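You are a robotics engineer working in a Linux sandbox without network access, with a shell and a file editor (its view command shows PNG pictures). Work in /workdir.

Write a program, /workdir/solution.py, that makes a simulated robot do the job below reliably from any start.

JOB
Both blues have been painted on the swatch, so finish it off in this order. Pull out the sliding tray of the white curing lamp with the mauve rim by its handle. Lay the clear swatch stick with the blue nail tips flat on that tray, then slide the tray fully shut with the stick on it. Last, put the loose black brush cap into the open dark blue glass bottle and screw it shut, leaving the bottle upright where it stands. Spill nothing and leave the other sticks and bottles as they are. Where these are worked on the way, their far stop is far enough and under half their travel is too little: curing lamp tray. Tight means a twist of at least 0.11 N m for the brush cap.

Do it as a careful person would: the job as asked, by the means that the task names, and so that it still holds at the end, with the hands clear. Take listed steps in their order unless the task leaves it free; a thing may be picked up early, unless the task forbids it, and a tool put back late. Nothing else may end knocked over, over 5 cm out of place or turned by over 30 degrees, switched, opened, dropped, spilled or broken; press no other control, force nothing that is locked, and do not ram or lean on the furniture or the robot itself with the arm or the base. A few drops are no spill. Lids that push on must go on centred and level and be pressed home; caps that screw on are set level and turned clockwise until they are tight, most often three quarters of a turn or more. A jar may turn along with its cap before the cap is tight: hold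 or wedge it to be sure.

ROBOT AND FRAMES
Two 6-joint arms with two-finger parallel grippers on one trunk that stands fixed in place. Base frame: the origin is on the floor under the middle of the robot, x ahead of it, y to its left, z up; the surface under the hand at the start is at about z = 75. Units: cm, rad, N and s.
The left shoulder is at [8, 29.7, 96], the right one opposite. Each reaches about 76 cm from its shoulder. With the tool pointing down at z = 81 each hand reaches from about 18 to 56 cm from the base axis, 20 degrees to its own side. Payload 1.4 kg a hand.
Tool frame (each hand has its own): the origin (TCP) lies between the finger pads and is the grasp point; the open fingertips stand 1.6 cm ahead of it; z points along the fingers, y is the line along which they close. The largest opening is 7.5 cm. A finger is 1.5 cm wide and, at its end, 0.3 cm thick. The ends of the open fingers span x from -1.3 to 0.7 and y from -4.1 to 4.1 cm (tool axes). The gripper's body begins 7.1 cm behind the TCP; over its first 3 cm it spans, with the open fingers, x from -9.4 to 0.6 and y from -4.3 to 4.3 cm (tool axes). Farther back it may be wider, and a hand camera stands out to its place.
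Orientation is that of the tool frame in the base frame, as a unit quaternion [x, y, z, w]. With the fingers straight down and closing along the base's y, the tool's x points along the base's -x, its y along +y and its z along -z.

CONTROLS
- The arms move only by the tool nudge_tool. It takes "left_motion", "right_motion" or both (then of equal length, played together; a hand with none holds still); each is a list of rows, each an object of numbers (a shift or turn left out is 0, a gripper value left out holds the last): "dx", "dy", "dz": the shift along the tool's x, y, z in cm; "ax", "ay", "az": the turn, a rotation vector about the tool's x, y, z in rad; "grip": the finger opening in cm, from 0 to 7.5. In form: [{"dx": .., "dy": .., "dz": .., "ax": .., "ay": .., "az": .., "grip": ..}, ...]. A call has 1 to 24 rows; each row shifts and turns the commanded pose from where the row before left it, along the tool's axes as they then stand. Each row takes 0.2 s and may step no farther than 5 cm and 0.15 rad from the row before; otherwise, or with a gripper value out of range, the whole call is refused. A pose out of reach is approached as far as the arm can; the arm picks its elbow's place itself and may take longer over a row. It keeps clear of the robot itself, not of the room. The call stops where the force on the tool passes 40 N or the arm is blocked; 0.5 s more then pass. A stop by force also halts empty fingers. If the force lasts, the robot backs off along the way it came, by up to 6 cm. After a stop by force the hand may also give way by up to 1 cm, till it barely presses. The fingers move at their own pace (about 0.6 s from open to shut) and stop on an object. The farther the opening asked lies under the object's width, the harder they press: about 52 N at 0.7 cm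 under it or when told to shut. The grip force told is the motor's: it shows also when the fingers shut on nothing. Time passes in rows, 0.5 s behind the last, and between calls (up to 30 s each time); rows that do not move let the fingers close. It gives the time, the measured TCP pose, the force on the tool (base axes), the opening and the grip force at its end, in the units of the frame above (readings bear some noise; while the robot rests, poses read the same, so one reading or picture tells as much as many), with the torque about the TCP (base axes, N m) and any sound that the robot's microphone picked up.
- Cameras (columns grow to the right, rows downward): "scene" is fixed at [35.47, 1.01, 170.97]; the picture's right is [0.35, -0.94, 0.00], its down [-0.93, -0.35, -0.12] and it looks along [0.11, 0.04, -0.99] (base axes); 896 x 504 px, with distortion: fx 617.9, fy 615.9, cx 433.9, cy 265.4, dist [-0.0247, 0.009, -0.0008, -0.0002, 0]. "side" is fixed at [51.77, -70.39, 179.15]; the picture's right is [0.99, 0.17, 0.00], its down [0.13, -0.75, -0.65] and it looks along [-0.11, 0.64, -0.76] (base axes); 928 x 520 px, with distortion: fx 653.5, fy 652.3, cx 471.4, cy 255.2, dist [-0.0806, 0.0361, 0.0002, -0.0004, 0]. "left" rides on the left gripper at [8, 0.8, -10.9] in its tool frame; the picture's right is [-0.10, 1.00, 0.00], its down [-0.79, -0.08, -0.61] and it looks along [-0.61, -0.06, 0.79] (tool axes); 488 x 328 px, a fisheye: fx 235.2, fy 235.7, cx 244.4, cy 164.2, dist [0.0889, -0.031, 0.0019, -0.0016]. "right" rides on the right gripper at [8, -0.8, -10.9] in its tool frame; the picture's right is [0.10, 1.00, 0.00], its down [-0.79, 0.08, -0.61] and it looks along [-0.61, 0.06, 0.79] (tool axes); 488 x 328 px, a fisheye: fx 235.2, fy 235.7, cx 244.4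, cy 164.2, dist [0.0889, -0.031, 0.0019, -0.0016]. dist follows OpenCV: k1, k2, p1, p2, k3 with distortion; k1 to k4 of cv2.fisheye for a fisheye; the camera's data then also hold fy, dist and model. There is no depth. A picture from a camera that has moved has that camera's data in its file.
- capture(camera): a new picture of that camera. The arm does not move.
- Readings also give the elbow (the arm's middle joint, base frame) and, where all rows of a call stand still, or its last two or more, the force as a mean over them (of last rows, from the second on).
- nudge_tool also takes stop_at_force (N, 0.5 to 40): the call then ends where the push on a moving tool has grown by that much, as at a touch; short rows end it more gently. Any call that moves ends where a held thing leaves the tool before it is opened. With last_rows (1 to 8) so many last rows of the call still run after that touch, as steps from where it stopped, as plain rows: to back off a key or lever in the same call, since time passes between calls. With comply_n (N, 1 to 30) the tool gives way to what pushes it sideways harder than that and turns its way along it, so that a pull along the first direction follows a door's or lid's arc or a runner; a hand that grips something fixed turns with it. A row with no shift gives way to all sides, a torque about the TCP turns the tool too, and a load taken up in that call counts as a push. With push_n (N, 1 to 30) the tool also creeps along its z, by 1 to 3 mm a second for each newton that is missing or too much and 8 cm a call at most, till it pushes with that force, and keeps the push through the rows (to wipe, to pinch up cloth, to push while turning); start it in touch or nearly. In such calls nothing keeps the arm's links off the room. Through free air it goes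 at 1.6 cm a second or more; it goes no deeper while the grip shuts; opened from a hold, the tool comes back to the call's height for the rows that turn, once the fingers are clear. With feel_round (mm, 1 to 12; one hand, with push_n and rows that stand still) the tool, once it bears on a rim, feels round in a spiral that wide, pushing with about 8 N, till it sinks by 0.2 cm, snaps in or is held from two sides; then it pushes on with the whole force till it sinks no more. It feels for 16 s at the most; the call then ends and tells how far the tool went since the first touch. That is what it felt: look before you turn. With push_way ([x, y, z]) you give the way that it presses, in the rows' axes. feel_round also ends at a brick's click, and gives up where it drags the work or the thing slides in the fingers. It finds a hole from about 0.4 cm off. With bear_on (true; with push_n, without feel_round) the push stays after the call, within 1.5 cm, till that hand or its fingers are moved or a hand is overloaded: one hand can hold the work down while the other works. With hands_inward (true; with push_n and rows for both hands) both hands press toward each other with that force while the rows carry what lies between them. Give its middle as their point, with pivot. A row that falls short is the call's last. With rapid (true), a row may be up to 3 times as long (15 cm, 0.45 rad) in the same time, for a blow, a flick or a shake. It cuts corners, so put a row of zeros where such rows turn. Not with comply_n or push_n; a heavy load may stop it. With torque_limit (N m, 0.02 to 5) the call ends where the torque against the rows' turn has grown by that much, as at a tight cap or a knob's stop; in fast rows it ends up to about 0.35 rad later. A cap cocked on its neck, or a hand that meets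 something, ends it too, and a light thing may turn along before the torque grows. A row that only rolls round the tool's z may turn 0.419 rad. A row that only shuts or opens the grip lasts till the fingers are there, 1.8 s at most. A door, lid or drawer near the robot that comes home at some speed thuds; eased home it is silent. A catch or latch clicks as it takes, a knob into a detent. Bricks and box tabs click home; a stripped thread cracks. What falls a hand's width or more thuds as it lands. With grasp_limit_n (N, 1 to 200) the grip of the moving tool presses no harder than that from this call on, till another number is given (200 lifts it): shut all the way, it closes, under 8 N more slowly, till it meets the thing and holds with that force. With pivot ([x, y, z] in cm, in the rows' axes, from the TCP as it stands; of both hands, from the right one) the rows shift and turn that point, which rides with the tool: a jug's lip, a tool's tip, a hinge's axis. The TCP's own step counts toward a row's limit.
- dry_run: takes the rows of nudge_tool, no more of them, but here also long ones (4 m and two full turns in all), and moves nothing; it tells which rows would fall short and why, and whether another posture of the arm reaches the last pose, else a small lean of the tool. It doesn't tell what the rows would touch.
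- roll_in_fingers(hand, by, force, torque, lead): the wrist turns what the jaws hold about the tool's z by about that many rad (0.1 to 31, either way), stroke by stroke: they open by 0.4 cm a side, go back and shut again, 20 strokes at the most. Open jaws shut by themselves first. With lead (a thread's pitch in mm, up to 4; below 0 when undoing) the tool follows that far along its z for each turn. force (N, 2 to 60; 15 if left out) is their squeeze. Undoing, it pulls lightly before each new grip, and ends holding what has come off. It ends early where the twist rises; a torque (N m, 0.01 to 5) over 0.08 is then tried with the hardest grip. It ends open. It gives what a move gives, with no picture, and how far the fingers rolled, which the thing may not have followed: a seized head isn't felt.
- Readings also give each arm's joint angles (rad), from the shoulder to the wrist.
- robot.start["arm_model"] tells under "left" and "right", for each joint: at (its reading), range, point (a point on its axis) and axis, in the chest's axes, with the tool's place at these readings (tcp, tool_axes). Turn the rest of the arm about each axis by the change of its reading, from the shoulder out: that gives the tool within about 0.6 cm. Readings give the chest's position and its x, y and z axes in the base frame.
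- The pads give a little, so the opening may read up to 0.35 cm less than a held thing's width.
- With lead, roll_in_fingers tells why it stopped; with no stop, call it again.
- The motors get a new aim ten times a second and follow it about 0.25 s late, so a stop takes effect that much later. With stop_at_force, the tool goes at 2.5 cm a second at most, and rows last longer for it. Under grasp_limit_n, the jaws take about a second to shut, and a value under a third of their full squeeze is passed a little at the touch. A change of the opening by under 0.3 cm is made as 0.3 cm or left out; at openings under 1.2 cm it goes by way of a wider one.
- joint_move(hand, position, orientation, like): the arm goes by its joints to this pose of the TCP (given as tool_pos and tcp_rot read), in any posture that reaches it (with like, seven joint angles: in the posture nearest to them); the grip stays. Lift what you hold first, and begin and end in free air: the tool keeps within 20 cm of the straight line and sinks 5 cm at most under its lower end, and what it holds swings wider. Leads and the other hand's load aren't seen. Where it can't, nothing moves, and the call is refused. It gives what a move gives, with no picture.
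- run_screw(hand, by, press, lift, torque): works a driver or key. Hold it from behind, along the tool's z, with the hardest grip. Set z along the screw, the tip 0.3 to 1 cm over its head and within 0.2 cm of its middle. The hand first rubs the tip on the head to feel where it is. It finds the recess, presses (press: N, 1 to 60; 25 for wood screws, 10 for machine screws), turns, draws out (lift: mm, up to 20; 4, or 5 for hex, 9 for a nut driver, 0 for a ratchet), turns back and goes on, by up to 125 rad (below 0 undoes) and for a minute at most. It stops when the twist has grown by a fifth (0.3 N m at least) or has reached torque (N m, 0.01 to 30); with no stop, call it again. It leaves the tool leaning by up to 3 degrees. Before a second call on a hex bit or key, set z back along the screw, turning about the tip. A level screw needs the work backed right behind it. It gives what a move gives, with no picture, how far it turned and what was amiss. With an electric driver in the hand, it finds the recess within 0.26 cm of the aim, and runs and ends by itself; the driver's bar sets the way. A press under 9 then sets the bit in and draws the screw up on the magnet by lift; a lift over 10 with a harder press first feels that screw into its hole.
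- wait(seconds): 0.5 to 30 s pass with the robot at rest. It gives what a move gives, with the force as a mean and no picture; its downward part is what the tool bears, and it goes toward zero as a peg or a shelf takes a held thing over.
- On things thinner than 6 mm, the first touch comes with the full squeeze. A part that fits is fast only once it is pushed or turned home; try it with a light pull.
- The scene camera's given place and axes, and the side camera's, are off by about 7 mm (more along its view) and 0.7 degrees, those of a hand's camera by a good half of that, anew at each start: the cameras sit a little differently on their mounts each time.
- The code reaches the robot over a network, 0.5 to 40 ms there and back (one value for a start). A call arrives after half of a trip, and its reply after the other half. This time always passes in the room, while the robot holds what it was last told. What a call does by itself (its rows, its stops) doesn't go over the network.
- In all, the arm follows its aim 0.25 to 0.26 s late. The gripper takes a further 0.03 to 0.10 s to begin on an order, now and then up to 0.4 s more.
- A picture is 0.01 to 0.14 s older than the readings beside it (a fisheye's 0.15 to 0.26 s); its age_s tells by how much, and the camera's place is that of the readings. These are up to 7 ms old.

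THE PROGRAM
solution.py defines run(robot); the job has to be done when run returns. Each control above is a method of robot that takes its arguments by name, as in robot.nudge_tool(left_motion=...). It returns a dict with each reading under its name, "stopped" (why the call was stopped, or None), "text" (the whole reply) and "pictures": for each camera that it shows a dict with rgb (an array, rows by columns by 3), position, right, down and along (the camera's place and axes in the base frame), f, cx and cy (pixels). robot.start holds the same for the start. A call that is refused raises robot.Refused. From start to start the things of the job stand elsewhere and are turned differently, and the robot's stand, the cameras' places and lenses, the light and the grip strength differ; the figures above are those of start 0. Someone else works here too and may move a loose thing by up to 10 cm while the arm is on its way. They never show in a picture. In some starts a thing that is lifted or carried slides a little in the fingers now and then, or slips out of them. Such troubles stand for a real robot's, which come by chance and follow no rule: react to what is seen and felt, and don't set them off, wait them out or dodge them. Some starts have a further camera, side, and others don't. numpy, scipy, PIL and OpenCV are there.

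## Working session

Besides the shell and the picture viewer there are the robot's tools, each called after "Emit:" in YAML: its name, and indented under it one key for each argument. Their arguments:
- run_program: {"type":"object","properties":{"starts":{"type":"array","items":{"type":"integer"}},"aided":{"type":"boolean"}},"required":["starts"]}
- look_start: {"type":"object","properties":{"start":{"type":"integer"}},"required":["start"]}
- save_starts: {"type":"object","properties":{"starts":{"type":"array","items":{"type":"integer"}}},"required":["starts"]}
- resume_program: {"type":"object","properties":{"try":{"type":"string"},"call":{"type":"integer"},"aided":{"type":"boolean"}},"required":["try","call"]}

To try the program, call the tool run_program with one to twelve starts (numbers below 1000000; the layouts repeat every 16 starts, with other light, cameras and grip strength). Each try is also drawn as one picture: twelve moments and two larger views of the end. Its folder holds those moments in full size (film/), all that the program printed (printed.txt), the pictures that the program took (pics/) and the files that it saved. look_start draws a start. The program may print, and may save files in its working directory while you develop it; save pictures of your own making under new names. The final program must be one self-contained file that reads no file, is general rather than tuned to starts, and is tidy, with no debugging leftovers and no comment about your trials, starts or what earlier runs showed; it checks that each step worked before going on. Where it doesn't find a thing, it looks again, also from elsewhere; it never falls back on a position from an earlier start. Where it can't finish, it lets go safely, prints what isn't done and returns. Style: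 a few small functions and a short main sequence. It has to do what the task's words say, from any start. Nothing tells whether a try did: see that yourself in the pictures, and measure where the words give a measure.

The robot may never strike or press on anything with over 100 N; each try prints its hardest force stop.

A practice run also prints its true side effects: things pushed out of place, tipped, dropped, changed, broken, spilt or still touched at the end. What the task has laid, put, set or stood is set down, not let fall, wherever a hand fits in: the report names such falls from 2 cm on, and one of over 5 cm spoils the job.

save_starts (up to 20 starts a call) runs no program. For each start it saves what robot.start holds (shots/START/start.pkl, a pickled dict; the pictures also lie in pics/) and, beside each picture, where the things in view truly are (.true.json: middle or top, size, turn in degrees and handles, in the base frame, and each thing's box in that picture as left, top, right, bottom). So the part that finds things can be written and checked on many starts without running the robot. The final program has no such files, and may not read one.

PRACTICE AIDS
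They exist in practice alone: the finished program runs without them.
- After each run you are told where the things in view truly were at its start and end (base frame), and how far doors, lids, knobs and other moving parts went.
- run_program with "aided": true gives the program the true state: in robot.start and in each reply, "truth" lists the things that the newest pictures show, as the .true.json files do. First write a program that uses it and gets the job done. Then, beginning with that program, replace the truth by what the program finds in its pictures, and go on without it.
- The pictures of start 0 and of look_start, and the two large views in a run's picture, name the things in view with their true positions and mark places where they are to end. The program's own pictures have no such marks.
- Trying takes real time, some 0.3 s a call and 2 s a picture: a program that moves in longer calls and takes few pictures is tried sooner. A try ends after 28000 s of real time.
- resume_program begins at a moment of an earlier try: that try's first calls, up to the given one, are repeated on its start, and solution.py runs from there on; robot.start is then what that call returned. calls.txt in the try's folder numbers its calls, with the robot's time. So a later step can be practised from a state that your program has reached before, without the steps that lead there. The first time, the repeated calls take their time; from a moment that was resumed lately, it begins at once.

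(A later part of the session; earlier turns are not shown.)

```bash
cd /workdir && cat b.sh n.sh && wc -l dev/{core,calib,see,bench,job1,job2,main,debug}.py && cat dev/core.py
```

```text
#!/bin/bash
cd /workdir; cat $(for p in "$@"; do echo dev/$p.py; done) dev/debug.py > solution.py; python3 -m py_compile solution.py
#!/bin/bash
# n.sh RUN [extra grep -v pattern]
grep -v "calib\|glide\|None)\| find \| brush (\|^ ${2:+\\|$2}" runs/$1/notes.txt | sed 's/np.float64//g; s/\([0-9]\.[0-9][0-9][0-9]\)[0-9]*/\1/g; s/  */ /g' | cut -c1-190
  400 dev/core.py
  108 dev/calib.py
  126 dev/see.py
   86 dev/bench.py
  231 dev/job1.py
  200 dev/job2.py
   27 dev/main.py
   48 dev/debug.py
 1226 total
"""Cure a swatch stick in the lamp's tray, then screw the brush cap onto its bottle."""
from collections import namedtuple
from contextlib import contextmanager
from itertools import product

import cv2
import numpy as np
from scipy.optimize import least_squares
from scipy.spatial.transform import Rotation

TABLE = 75.0
ABOVE_ALL = 86.5        # nothing on the table stands this high
UP = np.array([0.0, 0.0, 1.0])
TIP = np.array([0.4, 0.0, 1.6])     # the fingers' end, in the tool frame


class Failed(Exception):
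    """A step can't be finished."""


# ---------------------------------------------------------------- geometry

def turn(vector):
    return Rotation.from_rotvec(vector).as_matrix()


def turn_of(matrix):
    return Rotation.from_matrix(matrix).as_rotvec()


def frame(place, axes=np.eye(3)):
    pose = np.eye(4)
    pose[:3, :3], pose[:3, 3] = axes, place
    return pose


def apply(pose, points):
    return np.asarray(points, float) @ pose[:3, :3].T + pose[:3, 3]


def shifted(pose, shift):
    return frame(pose[:3, 3] + shift, pose[:3, :3])


def heading(yaw):
    return np.array([np.cos(np.radians(yaw)), np.sin(np.radians(yaw)), 0.0])


def tool_pose(place, yaw=0.0, pitch=0.0, point=(0, 0, 0)):
    """The tool with its `point` at `place`, the fingers leaning from straight down toward `yaw` by `pitch` degrees."""
    axes = turn([0, 0, np.radians(yaw)]) @ turn([0, -np.radians(pitch), 0]) @ np.diag([-1.0, 1.0, -1.0])
    return frame(np.asarray(place, float) - axes @ point, axes)


def hull(opening):
    """Points all over a hand and its camera, in the tool frame."""
    end, root = opening / 2 + 0.3, opening / 2 + 2.5
    edges = [((0.4, end, 1.6), (0.3, root, -5)), ((-0.7, end, 1.6), (-8.7, root, -5)), ((0.3, root, -5), (0.6, 4.3, -10)),
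             ((-9.4, 4.3, -7), (-9.4, 4.3, -12)), ((0.6, 1, -12), (12, 2.5, -9.5)), ((12, 2.5, -9.5), (12, 2.5, -14))]
    return np.vstack([np.linspace(*edge, 12) * [1, side, 1] for edge in edges for side in (-1, 0, 1)])


def raised(pose):
    """A pose of the tool, lifted until the hand clears everything on the table."""
    return shifted(pose, UP * max(0.0, ABOVE_ALL - apply(pose, hull(7.5))[:, 2].min()))


def gap(a, b):
    """The shift and the turn, in base axes, that lead from pose a to pose b."""
    return b[:3, 3] - a[:3, 3], turn_of(b[:3, :3] @ a[:3, :3].T)


def route(poses, step=2.5):
    return [pose for a, b in zip(poses, poses[1:]) for pose in line(a, b, step)]


def line(a, b, step=2.5):
    shift, spin = gap(a, b)
    count = int(max(np.linalg.norm(shift) / step, np.linalg.norm(spin) / 0.12)) + 1
    return [frame(a[:3, 3] + shift * t, turn(spin * t) @ a[:3, :3]) for t in np.arange(1, count + 1) / count]


# ---------------------------------------------------------------- cameras

class Picture:
    """A picture with its lens. `pose` is the best known place of the camera."""

    def __init__(self, data):
        self.rgb = data["rgb"]
        self.pose = self.told = frame(data["position"], np.array([data["right"], data["down"], data["along"]]).T)
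        self.focal = np.array([data["f"], data.get("fy", data["f"])])
        self.middle = np.array([data["cx"], data["cy"]])
        self.fisheye = data.get("model") == "fisheye"
        self.dist = np.array(data.get("dist", [0.0] * 5), float)
        self.clear = np.ones(self.rgb.shape[:2], np.float32)

    def bend(self, angle):
        return angle * np.polyval([*self.dist[3::-1], 1.0], angle ** 2)

    def project(self, points):
        x, y, z = np.moveaxis((np.asarray(points) - self.pose[:3, 3]) @ self.pose[:3, :3], -1, 0)
        if self.fisheye:
            radius = np.hypot(x, y) + 1e-9
            scale = self.bend(np.minimum(np.arctan2(radius, z), 1.4)) / radius
            return np.stack([x * scale, y * scale], -1) * self.focal + self.middle
        k1, k2, p1, p2, k3 = self.dist
        x, y = (np.clip(v / np.maximum(z, 1e-3), -1.2, 1.2) for v in (x, y))
        square = x * x + y * y
        scale = 1 + square * (k1 + square * (k2 + square * k3)) + 2 * (p1 * y + p2 * x)
        return np.stack([x * scale + p2 * square, y * scale + p1 * square], -1) * self.focal + self.middle

    def rays(self, pixels):
        """Where pixels of a hand camera look, in the camera's axes."""
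        flat = (pixels - self.middle) / self.focal
        radius = np.linalg.norm(flat, axis=-1, keepdims=True) + 1e-9
        angles = np.linspace(0, 1.4, 500)
        angle = np.interp(radius, self.bend(angles), angles)
        return np.concatenate([flat / radius * np.sin(angle), np.cos(angle)], -1)

    def hit(self, rays, height):
        ways = rays @ self.pose[:3, :3].T
        return self.pose[:3, 3] + ways * (height - self.pose[2, 3]) / np.minimum(ways[..., 2:], -0.02)

    def sample(self, image, points):
        """The values of an image of this camera at a 2-d array of points in the room; 0 outside it."""
        return cv2.remap(image, self.project(points).astype(np.float32), None, cv2.INTER_LINEAR)


# ---------------------------------------------------------------- arms

class Arm:
    """One arm. Its poses are true poses: the readings, corrected by what the calibration found."""

    JOINTS = [0, 1, 3, 4, 5, 6]
    FRICTION = np.radians([0.2, 0.8, 0.48, 0.35, 0.38, 0.3])    # how far each joint trails its command
    PLAY = np.radians([0.12, 0.09, 0.08, 0, 0, 0.04])           # how far each link trails its motor
    STIFFNESS = np.array([80, 80, 80, 10, 10, 10]) * 100.0      # N cm for each rad that a joint's command leads
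    SAG = np.array([0, 1.4, 0.0, 9.5, 3.0, 0]) * 1e-4           # rad for each cm of the hand's lever
    RUN_UP = np.radians([1.5, -3, -2, 3, 1.5, 1.5])             # from a pose to one a little above it
    SPREAD = np.r_[0.005, 0.009, 0.006, [0.06] * 3, 0.2, 0.35, 0.12, 0.35, 0.35, 0.6, [0.006] * 3]    # of the errors in assume()

    def __init__(self, robot, side):
        self.robot, self.side, self.reply, self.pair = robot, side, robot.start, [self]
        model = robot.start["arm_model"][side]
        chest = frame(robot.start["chest position"], np.array(robot.start["chest axes"]).T)
        self.zero, limits, points, axes = (np.array(model[key])[self.JOINTS] for key in ("at", "range", "point", "axis"))
        self.low, self.high = limits[:, 0] + [0.06, 0.06, 0.37, 0.06, 0.06, 0.06], limits[:, 1] - 0.06
        self.points, self.axes = apply(chest, points), axes @ chest[:3, :3].T
        self.axes /= np.linalg.norm(self.axes, axis=1, keepdims=True)
        self.tool = chest @ frame(model["tcp"], turn(turn_of(np.array(model["tool_axes"]).T)))
        picture = Picture(robot.start["pictures"][side])
        self.mount, self.clear = np.linalg.inv(self.told_pose()) @ picture.told, picture.clear
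        self.assume(np.zeros(15))
        self.way = np.zeros(6)          # the way that each joint last went, from -1 to 1
        self.reset()

    def reset(self):
        """Note that the command is the measured pose."""
        self.aim = self.command = self.angles()
        self.lead = 0.0

    def assume(self, errors):
        """Take on joint offsets, the tool's miss in the first posture, and the camera's shift and turn on its mount."""
        self.offsets, miss, shift, spin = np.split(errors, [6, 9, 12])
        self.shift = miss + self.tool[:3, 3] - self.chain(self.zero + self.slack(self.zero))[0][:3, 3]
        self.camera = self.mount @ frame(shift, turn(spin))

    def read(self, name):
        return np.array(self.reply[f"{self.side}_{name}"], float)

    def angles(self):
        """The joint angles, refined by the tool's pose, which is told more finely."""
        angles = self.read("joint angles")[self.JOINTS]
        for _ in range(2):
            angles = angles + self.step(angles, self.told_pose(), 30)[0]
        return angles

    def told_pose(self):
        return frame(self.read("tool_pos"), Rotation.from_quat(self.read("tcp_rot")).as_matrix())

    def chain(self, angles):
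        """The tool's pose by the arm's model, and a point on each joint's axis with that axis."""
        pose, points, axes = np.eye(4), np.zeros((6, 3)), np.zeros((6, 3))
        for i, spin in enumerate(turn(self.axes * (angles - self.zero)[:, None])):
            points[i], axes[i] = apply(pose, self.points[i]), pose[:3, :3] @ self.axes[i]
            pose = pose @ frame(self.points[i] - spin @ self.points[i], spin)
        return pose @ self.tool, points, axes

    def slack(self, angles):
        pose, points, axes = self.chain(angles)
        lever = apply(pose, [-4, 0, -10]) - points
        return self.offsets + self.SAG * (lever[:, 0] * axes[:, 1] - lever[:, 1] * axes[:, 0])

    def true_pose(self, angles, way=0.0):
        return shifted(self.chain(angles + self.slack(angles) - self.PLAY * way)[0], self.shift)

    def pose(self):
        return self.true_pose(self.angles(), self.way)

    def step(self, angles, pose, damping):
        """A change of the model's joint angles toward a pose, and how far that pose is."""
        now, points, axes = self.chain(angles)
        weight = np.array([1, 1, 1, 20, 20, 20.0])
        miss = np.concatenate(gap(now, pose)) * weight
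        slope = np.hstack([np.cross(axes, now[:3, 3] - points), axes]) * weight
        return np.linalg.solve(slope @ slope.T + damping * np.eye(6), slope @ miss), np.linalg.norm(miss)

    def solve(self, pose, near):
        """The joint angles next to `near` that give a pose, or None."""
        angles = np.array(near)
        for _ in range(25):
            step, miss = self.step(angles + self.slack(angles), shifted(pose, -self.shift), 0.3)
            if miss < 0.01:
                return angles
            moved = np.clip(angles + step / max(1.0, np.abs(step).max() / 0.6), self.low, self.high)
            if np.abs(moved - angles).max() < 2e-5:
                break
            angles = moved
        return None

    def posture(self, pose):
        """The joint angles that give a pose with the elbow up, or None."""
        toward = pose[:3, 3] - 22 * pose[:3, 2] - self.points[0]
        swing = np.arctan2(toward[1], toward[0])
        roll = (np.arctan2(pose[1, 1], pose[0, 1]) - np.pi / 2 - swing + np.pi) % (2 * np.pi) - np.pi
        return self.solve(pose, [swing * self.axes[0, 2], 0.7, 1.4, 0.8, 1.57, np.clip(roll * self.axes[5, 2], -1.9, 1.9)])

    def trace(self, poses, near):
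        """The joint angles along a path, or None where the arm can't follow it."""
        path = []
        for pose in poses:
            angles = self.solve(pose, near)
            if angles is None or np.abs(angles - near).max() > 0.5:
                return None
            path.append(near := angles)
        return path

    def reaches(self, poses):
        """Whether the arm can go through poses with room to spare in every joint."""
        start = self.posture(poses[0])
        path = None if start is None else self.trace(route(poses), start)
        return bool(path) and np.all((path > self.low + 0.08) & (path < self.high - 0.08)) and np.min(path, axis=0)[2] > 0.65

    def rows(self, commands):
        rows, last = [], self.chain(self.command)[0]
        for command in commands:
            for pose in line(last, self.chain(command)[0], 4.5):
                step = np.linalg.inv(last) @ pose
                rows.append(dict(zip(("dx", "dy", "dz", "ax", "ay", "az"), np.r_[step[:3, 3], turn_of(step[:3, :3])].tolist())))
                last = pose
        return rows

    def nudge(self, rows, **options):
        """Play rows. True if they were neither stopped nor cut short."""
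        for first in range(0, len(rows), 24):
            reply = self.robot.nudge_tool(**{f"{self.side}_motion": rows[first:first + 24]}, **options)
            short = "out of reach" in reply["text"]
            for arm in self.pair:
                arm.reply = reply
                if reply["stopped"] or short and arm is self:
                    arm.reset()
            if reply["stopped"] or short:
                note('short' * short, reply['text'].split('out of reach')[-1][:120] * short)
                return False
        return True

    def bearing(self, angles, force):
        """The lead of each joint that has the tool push straight down with `force`, or as hard as the arm can."""
        pose, points, axes = self.chain(angles + self.slack(angles))
        slope = np.cross(axes, pose[:3, 3] - points)
        lead = -slope[:, 2] / self.STIFFNESS
        return lead * min(force, 8.0 / np.linalg.norm(lead @ slope))

    def follow(self, path, force=0.0):
        """Move through joint angles, bearing down with `force`, each command leading by its friction. True if nothing stopped it."""
        commands, command = [], self.command
        for angles in path:
            way, lead = np.clip(self.way + (angles - self.aim) / 0.003, -1, 1), self.bearing(angles, force)
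            command = command + angles - self.aim + self.FRICTION * (way - self.way) + lead - self.lead
            commands.append(command)
            self.aim, self.way, self.lead = angles, way, lead
        rows, self.command = self.rows(commands), command
        return self.nudge(rows)

    def move(self, pose, step=2.5, force=0.0):
        """Go straight to a pose, bearing down with `force`. True if nothing stopped it."""
        path = self.trace(line(self.true_pose(self.aim), pose, step), self.aim)
        if path is None:
            raise Failed(f"the {self.side} arm can't reach there")
        return self.follow(path, force)

    def swing(self, angles):
        """Go to joint angles, all joints together."""
        count = int(np.abs(angles - self.aim).max() / 0.07) + 1
        return self.follow(list(np.linspace(self.aim, angles, count + 1)[1:]))

    def above(self, pose):
        """A pose, raised over everything on the table and drawn in as far as the arm's reach asks."""
        inward = (self.points[0] - pose[:3, 3]) * [1, 1, 0]
        for share in (0, 0.04, 0.08, 0.12):
            if self.posture(high := shifted(raised(pose), share * inward)) is not None:
                return high
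        raise Failed(f"the {self.side} arm can't reach there")

    def rise(self):
        pose = self.true_pose(self.aim)
        if raised(pose)[2, 3] > pose[2, 3] + 0.1:
            self.move(self.above(pose))

    def travel(self, pose):
        """Go to a pose in free air, over everything on the table."""
        angles = self.posture(self.above(pose))
        self.rise()
        if not (self.swing(angles) and self.move(pose)):
            raise Failed(f"the {self.side} arm met something on its way")

    def park(self):
        self.travel(tool_pose([28, 42 * np.sign(self.points[0, 1]), 100]))

    def settle(self, pose):
        """Come down to a pose again and again, with all joints moving, making up each miss until the tool stands there."""
        angles = self.solve(pose, self.aim)
        if angles is None:
            raise Failed(f"the {self.side} arm can't reach there")
        for _ in range(8):
            self.follow(angles + np.outer([1, 1, 1, 0.67, 0.33, 0, 0, 0], self.RUN_UP))
            miss = gap(self.pose(), pose)[0]
            note('   settle', miss * 10)
            if np.linalg.norm(miss * [1, 1, 0.3]) < 0.07:
                break
            self.aim = self.aim + 0.8 * (self.angles() - self.aim)
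        self.aim = angles

    def lower(self, depth):
        """Go straight down in short strokes until something holds the tool back. Gives how far it got."""
        start, top = self.true_pose(self.aim), self.pose()[2, 3]
        for down in np.arange(0.5, depth, 0.5):
            self.move(shifted(start, -down * UP), 0.25)
            note('   lower', down, gap(start, self.pose())[0], self.read('force'))
            if self.pose()[2, 3] > top - down + 0.45:
                break
        return top - self.pose()[2, 3]

    def glide(self, pose, step=0.5, lag=0.9, load=None):
        """Go to a pose in short steps, making up each step's miss in the next. False if the tool is held back by `lag`.

        With `load`, the tool rests on something, and its height gives way until the upward force reads so much.
        """
        for stop in line(self.true_pose(self.aim), pose, step):
            self.aim = self.aim + 0.7 * (self.angles() - self.aim)
            if load is not None:
                stop[2, 3] = self.true_pose(self.aim)[2, 3] - np.clip(0.12 * (load - self.read("force")[2]), -0.7, 0.7)
            moved = self.move(stop)
            note('   glide', gap(self.true_pose(self.aim), self.pose())[0] * 10, self.read('force'))
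            if not moved or np.linalg.norm(gap(self.pose(), stop)[0]) > lag:
                return False
        return True

    def press(self, force):
        """Sink straight down until what lies under the hand pushes back with `force`."""
        for _ in range(5):
            top = self.pose()[2, 3]
            self.nudge([{"dz": 0.0}] * 9, push_n=force, push_way=(-self.pose()[2, :3]).tolist())
            self.reset()
            if self.pose()[2, 3] > top - 1.5:
                break

    def bear(self, force):
        """Lean on what lies under the fingers with `force`. True if it bears."""
        top = self.pose()[2, 3]
        for share in (0.2, 0.4, 0.7, 1):
            moved = self.follow([self.aim], share * force)
            note('   bear', gap(self.true_pose(self.aim), self.pose())[0], np.degrees(gap(self.true_pose(self.aim), self.pose())[1]), self.read('force'), self.read('wrist_torque'), gap(self.chain(self.command)[0], self.told_pose())[0])
            if not moved or self.pose()[2, 3] < top - 2.5:
                return False
        return True

    def relax(self):
        """Take back all push."""
        rows = self.rows(np.linspace(self.command, self.angles(), 5)[1:])
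        self.reset()
        self.way = np.zeros(6)
        self.nudge(rows)

    def back_off(self, opening, length):
        """Let go of something that stays where it is, and draw the fingers back along themselves."""
        self.relax()
        self.grip(opening)
        self.move(self.true_pose(self.aim) @ frame([0, 0, -length]))

    def grip(self, opening, force=200):
        self.nudge([{"grip": opening}], grasp_limit_n=force)
        return float(self.read("opening"))

    def look(self):
        self.reply = self.robot.wait(seconds=0.7)
        picture = Picture(self.robot.capture(camera=self.side)["pictures"][self.side])
        picture.arm, picture.angles, picture.way = self, self.angles(), self.way
        picture.pose, picture.clear = self.pose() @ self.camera, self.clear
        return picture
```

```bash
cd /workdir && cat dev/calib.py dev/bench.py dev/main.py dev/debug.py
```

```text
# ---------------------------------------------------------------- calibration

SURVEY = {"right": [(34, -10, 89, -25, -30), (50, -5, 93, 15, 22), (39, -16, 93, 90, 10),
                    (35, -7, 91, 22, 32), (35, -21, 89, -80, 10), (36, -4, 90, -72, -40)],
          "left": [(34, 14, 92, 90, -42), (38, 10, 90, 35, 34), (55, 14, 93, -14, 20),
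                   (33, -5, 90, 14, 0), (36, 14, 93, -65, 35), (34, 15, 90, -60, -15)]}
FINGERTIP = np.array([0.4, 0.2, 1.6])      # the corner that a hand camera sees, its y counted from the pad


def texture(rgb, blur):
    lab = cv2.cvtColor(np.float32(rgb) / 255, cv2.COLOR_RGB2Lab)
    return cv2.GaussianBlur(lab, (0, 0), blur) - cv2.GaussianBlur(lab, (0, 0), 4 * blur)


def peak(scores):
    """The best place in a map of match scores, from its middle, with a matrix that weighs a miss. None if there is none."""
    _, best, _, (u, v) = cv2.minMaxLoc(scores)
    if best < 0.6 or min(u, v) == 0 or max(u, v) == len(scores) - 1:
        return None
    near = scores[v - 1:v + 2, u - 1:u + 2].astype(float)
    mixed = (near[0, 2] + near[2, 0] - near[0, 0] - near[2, 2]) / 4
    curve = np.array([[2 * best - near[1, 0] - near[1, 2], mixed], [mixed, 2 * best - near[0, 1] - near[2, 1]]])
    sharp, ways = np.linalg.eigh(curve)
    if sharp[0] <= 1e-6:
        return None
    offset = np.linalg.solve(curve, [near[1, 2] - near[1, 0], near[2, 1] - near[0, 1]]) / 2
    sharp[sharp < 0.15 * sharp[1]] = 0
    return np.array([u, v]) - len(scores) // 2 + np.clip(offset, -1, 1), (ways * np.sqrt(sharp / (1.03 - best))).T


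def tie_points(picture, other, half, search, blur):
    """Patches of the table top that a hand's picture shares with another picture."""
    height, width = picture.clear.shape
    pixels = np.dstack(np.meshgrid(np.arange(width), np.arange(height))).astype(float)
    table = picture.hit(picture.rays(pixels), TABLE)
    usable = (other.sample(other.clear, table) * picture.clear > 0.99) & (table[..., 0] > 20)
    usable &= np.linalg.norm(table - picture.pose[:3, 3], axis=-1) < 55
    expected, reach = texture(other.sample(other.rgb, table), blur), half + search
    seen = cv2.copyMakeBorder(texture(picture.rgb, blur), *[reach] * 4, cv2.BORDER_CONSTANT)
    ties = []
    for v in range(half, height - half, half + 2):
        for u in range(half, width - half, half + 2):
            patch = np.s_[v - half:v + half + 1, u - half:u + half + 1]
            if usable[patch].all() and expected[patch].std() > 0.25:
                found = peak(cv2.matchTemplate(seen[v:v + 2 * reach + 1, u:u + 2 * reach + 1], expected[patch], cv2.TM_CCOEFF_NORMED))
                if found:
                    ties.append((table[v, u], pixels[v, u] + found[0], found[1] * 2 * blur))
    if len(ties) < 8:
        return None
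    points, found, weights = map(np.array, zip(*ties))
    return picture, other, (points - other.pose[:3, 3]) @ other.pose[:3, :3], found, weights


def find_fingers(arm, pictures):
    """Mask the open fingers in a hand's pictures; give their tips in the tool frame and in the pictures."""
    light = np.percentile([picture.rgb.mean(2) for picture in pictures], 60, axis=0).astype(np.float32)
    tips = FINGERTIP * [[1, -1, 1], [1, 1, 1]] + np.outer([-0.5, 0.5], [0, arm.read("opening"), 0])
    pixels = []
    for u, v in pictures[0].project(apply(pictures[0].pose @ np.linalg.inv(arm.camera), tips)).astype(int):
        window = cv2.resize(light[v - 25:v + 25, u - 25:u + 25], None, fx=4, fy=4, interpolation=cv2.INTER_CUBIC)
        limit = (np.median(window[:40]) + np.percentile(window, 4)) / 2
        _, parts, stats, _ = cv2.connectedComponentsWithStats(np.uint8(window < limit))
        rows, columns = np.nonzero(parts == 1 + stats[1:, 4].argmax())
        pixels.append(np.array([columns[rows < rows.min() + 8].mean(), rows.min()]) / 4 + [u - 25.4, v - 25.4])
    arm.clear[:] = cv2.erode(np.float32(light > 0.55 * np.median(light[:120])), np.ones((7, 7)))
    return tips, np.array(pixels)


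def calibrate(arms, scene, shots):
    """Find the arms' joint offsets and all cameras' places from how their pictures fit together on the table top.

    Gives the share of the hands' pictures that agree with the result.
    """
    own = [[shot for shot in shots if shot.arm is arm] for arm in arms]
    fingers = [find_fingers(arm, pictures) for arm, pictures in zip(arms, own)]
    pairs = [(shot, scene) for shot in shots] + [pair for pictures in own for pair in zip(pictures, pictures[-1:] + pictures)]
    pairs += list(zip(*own))
    spread = np.r_[Arm.SPREAD, Arm.SPREAD, 0.7, 0.7, 1.2, [0.012] * 3]

    def misses(errors, ties):
        *own_errors, mount = np.split(errors * spread, [15, 30])
        for arm, values in zip(arms, own_errors):
            arm.assume(values)
        scene.pose = scene.told @ frame(mount[:3], turn(mount[3:]))
        for shot in shots:
            shot.pose = shot.arm.true_pose(shot.angles, shot.way) @ shot.arm.camera
        return [np.einsum("nij,nj->ni", weights, picture.project(other.hit(rays, TABLE)) - found)
                for picture, other, rays, found, weights in ties]

    def cost(errors, ties, scale):
        miss = np.vstack(misses(errors, ties))
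        size = np.linalg.norm(miss, axis=1, keepdims=True) / scale + 1e-9
        tips = [pictures[0].project(apply(pictures[0].pose @ np.linalg.inv(arm.camera), points)) - pixels
                for arm, pictures, (points, pixels) in zip(arms, own, fingers)]
        return np.r_[(0.3 * miss * np.sqrt(np.log1p(size ** 2)) / size).ravel(), 2 * np.ravel(tips), errors]

    errors = np.zeros(36)
    for half, search, blur, scales in ((20, 32, 2.0, (20, 6)), (14, 12, 1.5, (3,)), (10, 4, 1.2, (1,))):
        ties = [tie for pair in pairs if (tie := tie_points(*pair, half, search, blur))]
        if not ties:
            return 0.0
        for scale in scales:
            errors = least_squares(cost, errors, args=(ties, scale), max_nfev=12, ftol=1e-4).x
    note('calib', errors[:15], errors[15:30], errors[30:])
    agreeing = [(np.linalg.norm(miss, axis=1) < 1.5).sum() for miss in misses(errors, ties)]
    return np.mean([sum(count for count, tie in zip(agreeing, ties) if shot in tie[:2]) > 40 for shot in shots])


# ---------------------------------------------------------------- the bench

Thing = namedtuple("Thing", "name shape swing least ends width grips flips", defaults=[None, None, None, (0, 180)])
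LAMP = Thing("lamp", HANDLE_SHAPE + RIM_SHAPE, 30, 0.72)
BOTTLE = Thing("bottle", BOTTLE_SHAPE, 0, 0.7)
STICK = Thing("swatch stick", STICK_SHAPE, 180, 0.6, (-6.3, 6.3), 1.2, (0, 3.1, -4))
CAP = Thing("brush cap", CAP_SHAPE, 180, 0.68, (-1.85, 5.1), 1.85, (0, -0.8, 0.8, -1.4))
PULL, BED = 12.0, 1.2       # how far the tray is pulled out, and the height of its bed over the table


class Bench:
    """The two arms, the fixed camera, and the places of the lamp and the bottle, which the hands keep clear of."""

    def __init__(self, robot):
        self.robot = robot
        self.arms = self.right, self.left = Arm(robot, "right"), Arm(robot, "left")
        self.right.pair = self.left.pair = self.arms
        self.scene = self.lamp = self.home = self.bottle = None
        self.pulled = 0.0

    def park(self):
        for arm in self.arms:
            arm.park()

    def overview(self):
        self.park()
        picture = Picture(self.robot.capture(camera="scene")["pictures"]["scene"])
        picture.pose = self.scene.pose if self.scene else picture.told
        return picture

    def tour(self):
        pictures = []
        for arm in self.arms:
            for *place, yaw, pitch in SURVEY[arm.side]:
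                arm.swing(arm.posture(tool_pose(place, yaw, pitch)))
                pictures.append(arm.look())
            arm.park()
        return pictures

    def survey(self):
        self.scene, pictures = self.overview(), self.tour()
        if calibrate(self.arms, self.scene, pictures) < 0.5:
            raise Failed("the cameras' pictures don't fit together")
        self.lamp, self.bottle = (self.find(thing, [self.scene, *pictures]) for thing in (LAMP, BOTTLE))
        self.home = self.lamp.copy()

    def find(self, thing, pictures=()):
        """Where a thing is: from the pictures at hand, else from the fixed camera, else from a tour of the hands."""
        for look in (lambda: pictures, lambda: [self.overview()], self.tour):
            best = thing.least, None
            for picture, x, y in product(look(), (33, 60), (-18, 14)):
                if best[0] < 0.85:
                    best = max(best, locate(picture, thing.shape, [x, y, TABLE, 0], 17, thing.swing), key=lambda fit: fit[0])
            note('find', thing.name, best)
            if best[1] is not None:
                return best[1]
        raise Failed(f"the {thing.name} can't be found")

    def lying(self, thing):
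        """Where a loose thing lies, on the table or on the tray."""
        place = self.find(thing)
        x, y, _ = self.from_lamp(place[:3])
        return place + [0, 0, BED * (x + self.pulled > 2.5 and abs(y) < 7.5), 0]

    def by_lamp(self, x, y, z, yaw=0):
        """A place given in the lamp's frame, whose origin lies on the table under the shut tray's handle."""
        return np.r_[apply(stand(self.lamp), [x, y, z]), self.lamp[3] + yaw]

    def from_lamp(self, points):
        """The x, y and z of points in the lamp's frame."""
        return apply(np.linalg.inv(stand(self.lamp)), points).T

    def clear(self, points):
        """Whether points keep off the robot's base, the lamp with its tray and neighbours, and the bottle."""
        x, y, z = self.from_lamp(points)
        side, off = abs(y), np.hypot(*(points[:, :2] - self.bottle[:2]).T)
        base = (points[:, 0] < 18.7) & (z > 6) & (z < 17)
        lamp = (x > np.where(side < 11.5, 2.6, -1)) & (z < 10) & ((side > 7.5) | (z > 6))
        tray = (x > -self.pulled - 1.5) & (side < 8.3) & (z < BED - 0.1)
        return not np.any(base | lamp | tray | (z < -0.1) | (off < 2.15) & (z < 4.2) | (off < 1.3) & (z < 5.8))

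    def free(self, arm, poses, points):
        """Whether an arm can take points that ride on its tool through poses."""
        return all(self.clear(apply(pose, points)) for pose in poses[:1] + route(poses, 1.5)) and arm.reaches(poses)


# ---------------------------------------------------------------- the job

def attempt(bench, step):
    """Try a step up to four times, each time from a fresh look. True if it worked."""
    for _ in range(4):
        try:
            step(bench)
            return True
        except (Failed, bench.robot.Refused) as reason:
            print(f"{step.__name__}: {reason}"); note('FAILED', step.__name__, reason); tr('failed', True)
    return False


def run(robot):
    bench = Bench(robot)
    steps = {"look over the bench": Bench.survey, "pull out the tray": open_tray, "lay the stick on the tray": lay_stick,
             "shut the tray": shut_tray, "put the cap into the bottle": seat_cap, "screw the cap tight": screw_cap}
    for name, step in list(steps.items()):
        note('STEP', name)
        if not attempt(bench, step):
            break
        del steps[name]
    attempt(bench, Bench.park)
    print("Not done: " + ", ".join(steps) if steps else "Done.")
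    robot.capture(camera='scene'); tr('end')


# ---- development only
import pickle as _pickle, time as _time, traceback as _tb
np.set_printoptions(precision=2, suppress=True, linewidth=170)
class _Spy:
    def __init__(s, robot):
        s._r = robot; s.start = robot.start; s.Refused = robot.Refused; s.log = [('start', {}, robot.start)]; s.out = open('notes.txt', 'w')
    def __getattr__(s, name):
        def call(**k):
            r = getattr(s._r, name)(**k); s.log.append((name, k, r))
            if r.get('stopped'): note('STOP', name, r['stopped'])
            for key in r:
                if key not in _KNOWN and not key.startswith(("left","right","stop")): note('KEY', key, r[key])
            return r
        return call
_spy = None
_KNOWN = ("kept","taken","stopped","text","chest axes","pictures","truth","chest position","time","arm_model")
def note(*a):
    if _spy: print(len(_spy.log) - 1, *a, file=_spy.out, flush=True)
def keep(name, value):
    if _spy: _spy.log[-1][2].setdefault('kept', {})[name] = value
def truth(name, k=0):
    for n, _, r in _spy.log[::-1]:
        T = sorted([t for t in r.get('truth', []) if t['name'] == name], key=lambda t: t.get('centre', [0])[0])
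        if T and (name != 'brush cap' or T[0]['centre'][0] < 52): return T[k]
def lampstate(b,t):
    if 'truth' not in _spy.start: return
    r=b.robot.capture(camera='scene')
    if 'truth' in r:
        try: T=truth('curing lamp tray'); note('   LAMP',t,T['now'],T['handles'],T['axis'])
        except Exception: note('   LAMP unseen')
def tr(tag,look=False):
    if 'truth' not in _spy.start: return
    if look: _spy.capture(camera='right')
    c,b=truth('brush cap'),truth('blue polish bottle')
    if c and b: note('TRUE',tag,'cap',c['centre'],c['foot_top_z'][1],c['tilt'],c['yaw'],'bottle',b['centre'],b['tilt'],b['yaw']); keep('true',(c,b))
_run = run
_look = Arm.look
def _kept_look(self):
    p = _look(self); keep('pose', p.pose); keep('tool', self.pose()); keep('state', (self.angles(), self.way, None)); return p
Arm.look = _kept_look
def run(robot):
    global _spy
    _spy = _Spy(robot)
    try: _run(_spy)
    except Exception: _tb.print_exc()
    finally: _pickle.dump(_spy.log, open('log.pkl', 'wb'))
```

```bash
cd /workdir && cat dev/job1.py
```

```text
# ---------------------------------------------------------------- taking up and laying down

def view(arm, target, height, back, yaw, pitch, aside=0):
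    """The tool's pose that has its camera `height` over a target and `back` from it, with the hand turned `aside`."""
    pose = tool_pose([0, 0, 0], yaw + aside, pitch)
    return shifted(pose, target[:3] + height * UP - back * heading(yaw) - (pose @ arm.camera)[:3, 3])


def overlook(grasp):
    """A pose over a grasp that has the thing well in the hand camera's view."""
    return raised(grasp @ frame([0, 0, 0], turn([0, max(0.0, np.arcsin(-grasp[2, 0]) - 0.35), 0])))


def spine(thing, place):
    """Points along a lying thing."""
    return apply(stand(place), slab(np.linspace(*thing.ends, 9), (0,), (0.2,)))


def grasps(bench, arm, thing, place, pitches, skews):
    """The free ways to take a lying thing by its sides, with the fingertips on the ground, the roomy and square ones first."""
    for skew, room, along, pitch, flip in product(skews, (1.6, 0.5), thing.grips, pitches, thing.flips):
        corner = TIP if pitch >= 0 else TIP - [1.1, 0, 0]
        pose = tool_pose(place[:3] + along * heading(place[3]), place[3] + flip + skew, pitch, corner)
        pose = shifted(pose, -0.4 * np.sign(pitch) * heading(place[3] + flip + skew))
        if bench.free(arm, [overlook(pose), shifted(pose, 2.5 * UP), pose], hull(thing.width + room)):
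            yield pose


def carries(bench, arm, thing, place, pitches, skews, goals):
    """The free ways to move a lying thing to one of the goals, sliding it where it stays on the table: lists of the tool's poses."""
    for grasp in grasps(bench, arm, thing, place, pitches, skews):
        load = np.vstack([hull(thing.width + 0.5), apply(np.linalg.inv(grasp), spine(thing, place))])
        for goal in goals:
            end = stand(goal) @ np.linalg.inv(stand(place)) @ grasp
            level = TABLE + 3 * (max(place[2], goal[2]) > TABLE + 0.5)
            lifts = [shifted(grasp, (level - place[2]) * UP), shifted(end, (level - goal[2]) * UP)]
            if bench.free(arm, [end, raised(end)], hull(thing.width + 1.6)) and bench.free(arm, [*lifts, end], load):
                yield [grasp, *lifts, end]


def approach(bench, arm, thing, plan):
    """Bring a hand over a thing, until it sees the thing where `plan` had it. Gives the plan's poses, or None."""
    place = bench.lying(thing)
    for _ in range(5):
        poses = plan(place)
        if poses is None:
            return None
        arm.grip(7.5)
        arm.travel(overlook(poses[0]))
        score, seen = locate(arm.look(), thing.shape, place, 11)
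        note('approach', thing.name, score, seen, place)
        if score < thing.least:
            place = bench.lying(thing)
        elif np.linalg.norm(seen[:2] - place[:2]) > 1.0 or heading(seen[3]) @ heading(place[3]) < 0.99:
            place = seen
        elif (better := plan(place := seen)) and np.linalg.norm(gap(better[0], poses[0])[1]) < 0.15:
            return better
    raise Failed(f"the {thing.name} doesn't show the same place twice")


def holds(arm, thing):
    return abs(arm.read("opening") - thing.width + 0.1) < 0.3 and arm.read("grasp_force") > 2


def take(arm, thing, grasp):
    """Set the fingertips on the ground beside a thing and close them on it. True if they hold it."""
    arm.grip(thing.width + 1.6)
    arm.move(shifted(grasp, 2.5 * UP))
    arm.glide(shifted(grasp, 0.5 * UP))
    arm.press(3)
    note('touch', apply(arm.pose(), TIP) - apply(grasp, TIP), arm.read('force'))
    arm.grip(thing.width - 0.33, 14)
    note('took', arm.read('opening'), arm.read('grasp_force'), apply(arm.pose(), TIP) - apply(grasp, TIP))
    return holds(arm, thing)


def let_go(arm, thing):
    """Set down what the hand still holds, open it and lift it away."""
    if holds(arm, thing):
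        arm.press(1)
        note('laid', apply(arm.pose(), TIP), arm.read('force'))
    arm.grip(thing.width + 1.6)
    arm.move(shifted(arm.true_pose(arm.aim), 3 * UP))
    arm.rise()
    arm.grip(7.5)


def carry(arm, thing, poses):
    """Take a thing at the first pose and lay it down at the last."""
    grasp, *lifts, end = poses
    sliding = np.allclose(lifts[1], end)
    try:
        if take(arm, thing, grasp) and all(arm.move(pose, 1.2, 2.0 * sliding) for pose in lifts) and holds(arm, thing) and not sliding:
            arm.glide(shifted(end, 0.4 * UP))
    finally:
        let_go(arm, thing)


def make_room(bench, arm, thing, goals):
    """Move a thing from where it can't be taken the right way to a free spot."""
    plan = lambda place: next(carries(bench, arm, thing, place, (20, 5, -10, -22, -33), (0, 20, -20), goals), None)
    poses = approach(bench, arm, thing, plan)
    if poses is None:
        raise Failed(f"the hand can't get at the {thing.name}")
    carry(arm, thing, poses)


# ---------------------------------------------------------------- the tray and the stick

def sight(arm, name, shape, places, reach):
    """Look at a part of the lamp from in front, at each place where it may be. Gives its place."""
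    for yaw, place in product((-15, 0, -30), places):
        arm.travel(view(arm, place, 20, 15, place[3] + yaw, 34))
        score, seen = locate(arm.look(), shape, place, reach, 10)
        note('sight', name, score, seen)
        if score > 0.63:
            return seen
    raise Failed(f"the {name} can't be found")


def measure_tray(bench):
    """Look where the lamp stands and how far its tray is out. Gives the handle's place."""
    bench.lamp = sight(bench.left, "lamp's rim", RIM_SHAPE, [bench.lamp, bench.by_lamp(-6, 0, 0)], 4)
    handle = sight(bench.left, "tray's handle", HANDLE_SHAPE, [bench.by_lamp(-out, 0, 0) for out in (bench.pulled, 6, 0, 12)], 3.5)
    bench.lamp[3] = handle[3]
    bench.pulled = (bench.lamp - handle)[:3] @ heading(handle[3])
    note('pulled', bench.pulled)
    return handle


@contextmanager
def holding_lamp(bench):
    """Bear down on the lamp's top with the right hand, beside the buttons, so that the lamp stays where it is."""
    arm = bench.right
    poses = [tool_pose(bench.by_lamp(5.2, -6.4, 9.2)[:3], yaw, 69, TIP) for yaw in (62, 55, 48, 40)]
    pose = next((pose for pose in poses if arm.reaches([raised(pose), pose])), poses[-1])
    arm.grip(0, 10)
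    try:
        arm.travel(shifted(pose, 2 * UP))
        arm.glide(pose)
        if not arm.bear(7):
            raise Failed("the lamp can't be held")
        note('hold', apply(arm.pose(), TIP), apply(arm.pose(), TIP) - apply(pose, TIP), arm.read('force'))
        yield
        note('held', apply(arm.pose(), TIP), arm.read('force'))
    finally:
        bench.left.relax()
        arm.relax()
        arm.park()
        arm.grip(7.5)


def slide_tray(bench, handle, out):
    """Take the handle by its two ends and slide the tray until it is `out` cm out, or shut and pushed home."""
    arm, way = bench.left, bench.pulled - out
    depth, load, beyond = (1.0, 1, 0) if out else (0.7, 5, np.clip((bench.home - bench.lamp)[:3] @ heading(handle[3]), 1, 4))

    def at(x, z=0.0):
        return tool_pose(apply(stand(handle), [x + depth, 0, z + 0.5]), handle[3], 41, TIP)

    arm.travel(at(-4.5, 1.5))
    try:
        arm.glide(at(-2.5), lag=2)
        arm.glide(at(0))
        note('handle', arm.grip(0, 40))
        if abs(arm.read("opening") - 6.5) < 0.25:
            with holding_lamp(bench):
                arm.glide(at(np.sign(way) * max(abs(way) - 1.2, 0)), 0.7, 2.5, load)
                lampstate(bench, 'most')
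                arm.glide(at(way + beyond), 0.3, 1.5, load)
                lampstate(bench, 'all')
    finally:
        arm.grip(7.5)
        arm.move(shifted(arm.pose(), -2.5 * heading(handle[3]) + UP))


def move_tray(bench, out, least, most):
    """Slide the tray to `out`, until it is seen to stand from `least` to `most` cm out."""
    for _ in range(4):
        handle = measure_tray(bench)
        if least < bench.pulled < most:
            return
        slide_tray(bench, handle, out)
        bench.pulled = out
    raise Failed("the tray doesn't slide all the way")


def shift_stick(bench):
    goals = [np.array([x, bench.lamp[1] + 14, TABLE, yaw + flip]) for x, yaw, flip in product((36, 32), (-70, -90), (0, 180))]
    make_room(bench, bench.left, STICK._replace(grips=(*STICK.grips, 5.5, -5.5)), goals)


def open_tray(bench):
    """Pull the tray out, with the stick out of its way."""
    for _ in range(4):
        x, y, _ = bench.from_lamp(spine(STICK, bench.find(STICK)))
        if not np.any((x > -PULL - 2.5) & (abs(y) < 9.3)):
            return move_tray(bench, PULL, PULL - 1.5, PULL + 2)
        shift_stick(bench)
    raise Failed("the stick stays in the tray's way")


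def stick_plan(bench, place):
    goals = [bench.by_lamp(9.3 - bench.pulled, 0, BED, yaw + flip) for yaw in (-50, -40, -60, -30) for flip in (0, 180)]
    return next(carries(bench, bench.left, STICK, place, (35,), (0,), goals), None)


def on_tray(bench):
    """Whether the left hand's camera sees the whole stick lie on the tray's bed."""
    score, place = locate(bench.left.look(), STICK.shape, bench.by_lamp(9.3 - bench.pulled, 0, BED), 6)
    x, y, _ = bench.from_lamp(spine(STICK, place))
    note('on bed', score, (x + bench.pulled).min(), (x + bench.pulled).max(), y.min(), y.max(), place[3])
    return score > STICK.least and np.all((abs(x + bench.pulled - 10.2) < 6.6) & (abs(y) < 6.9))


def lay_stick(bench):
    for _ in range(6):
        poses = approach(bench, bench.left, STICK, lambda place: stick_plan(bench, place))
        if poses is None:
            shift_stick(bench)
            continue
        carry(bench.left, STICK, poses)
        if on_tray(bench):
            return
    raise Failed("the stick doesn't get onto the tray")


def shut_tray(bench):
    move_tray(bench, 0, -1, 0.1)
```

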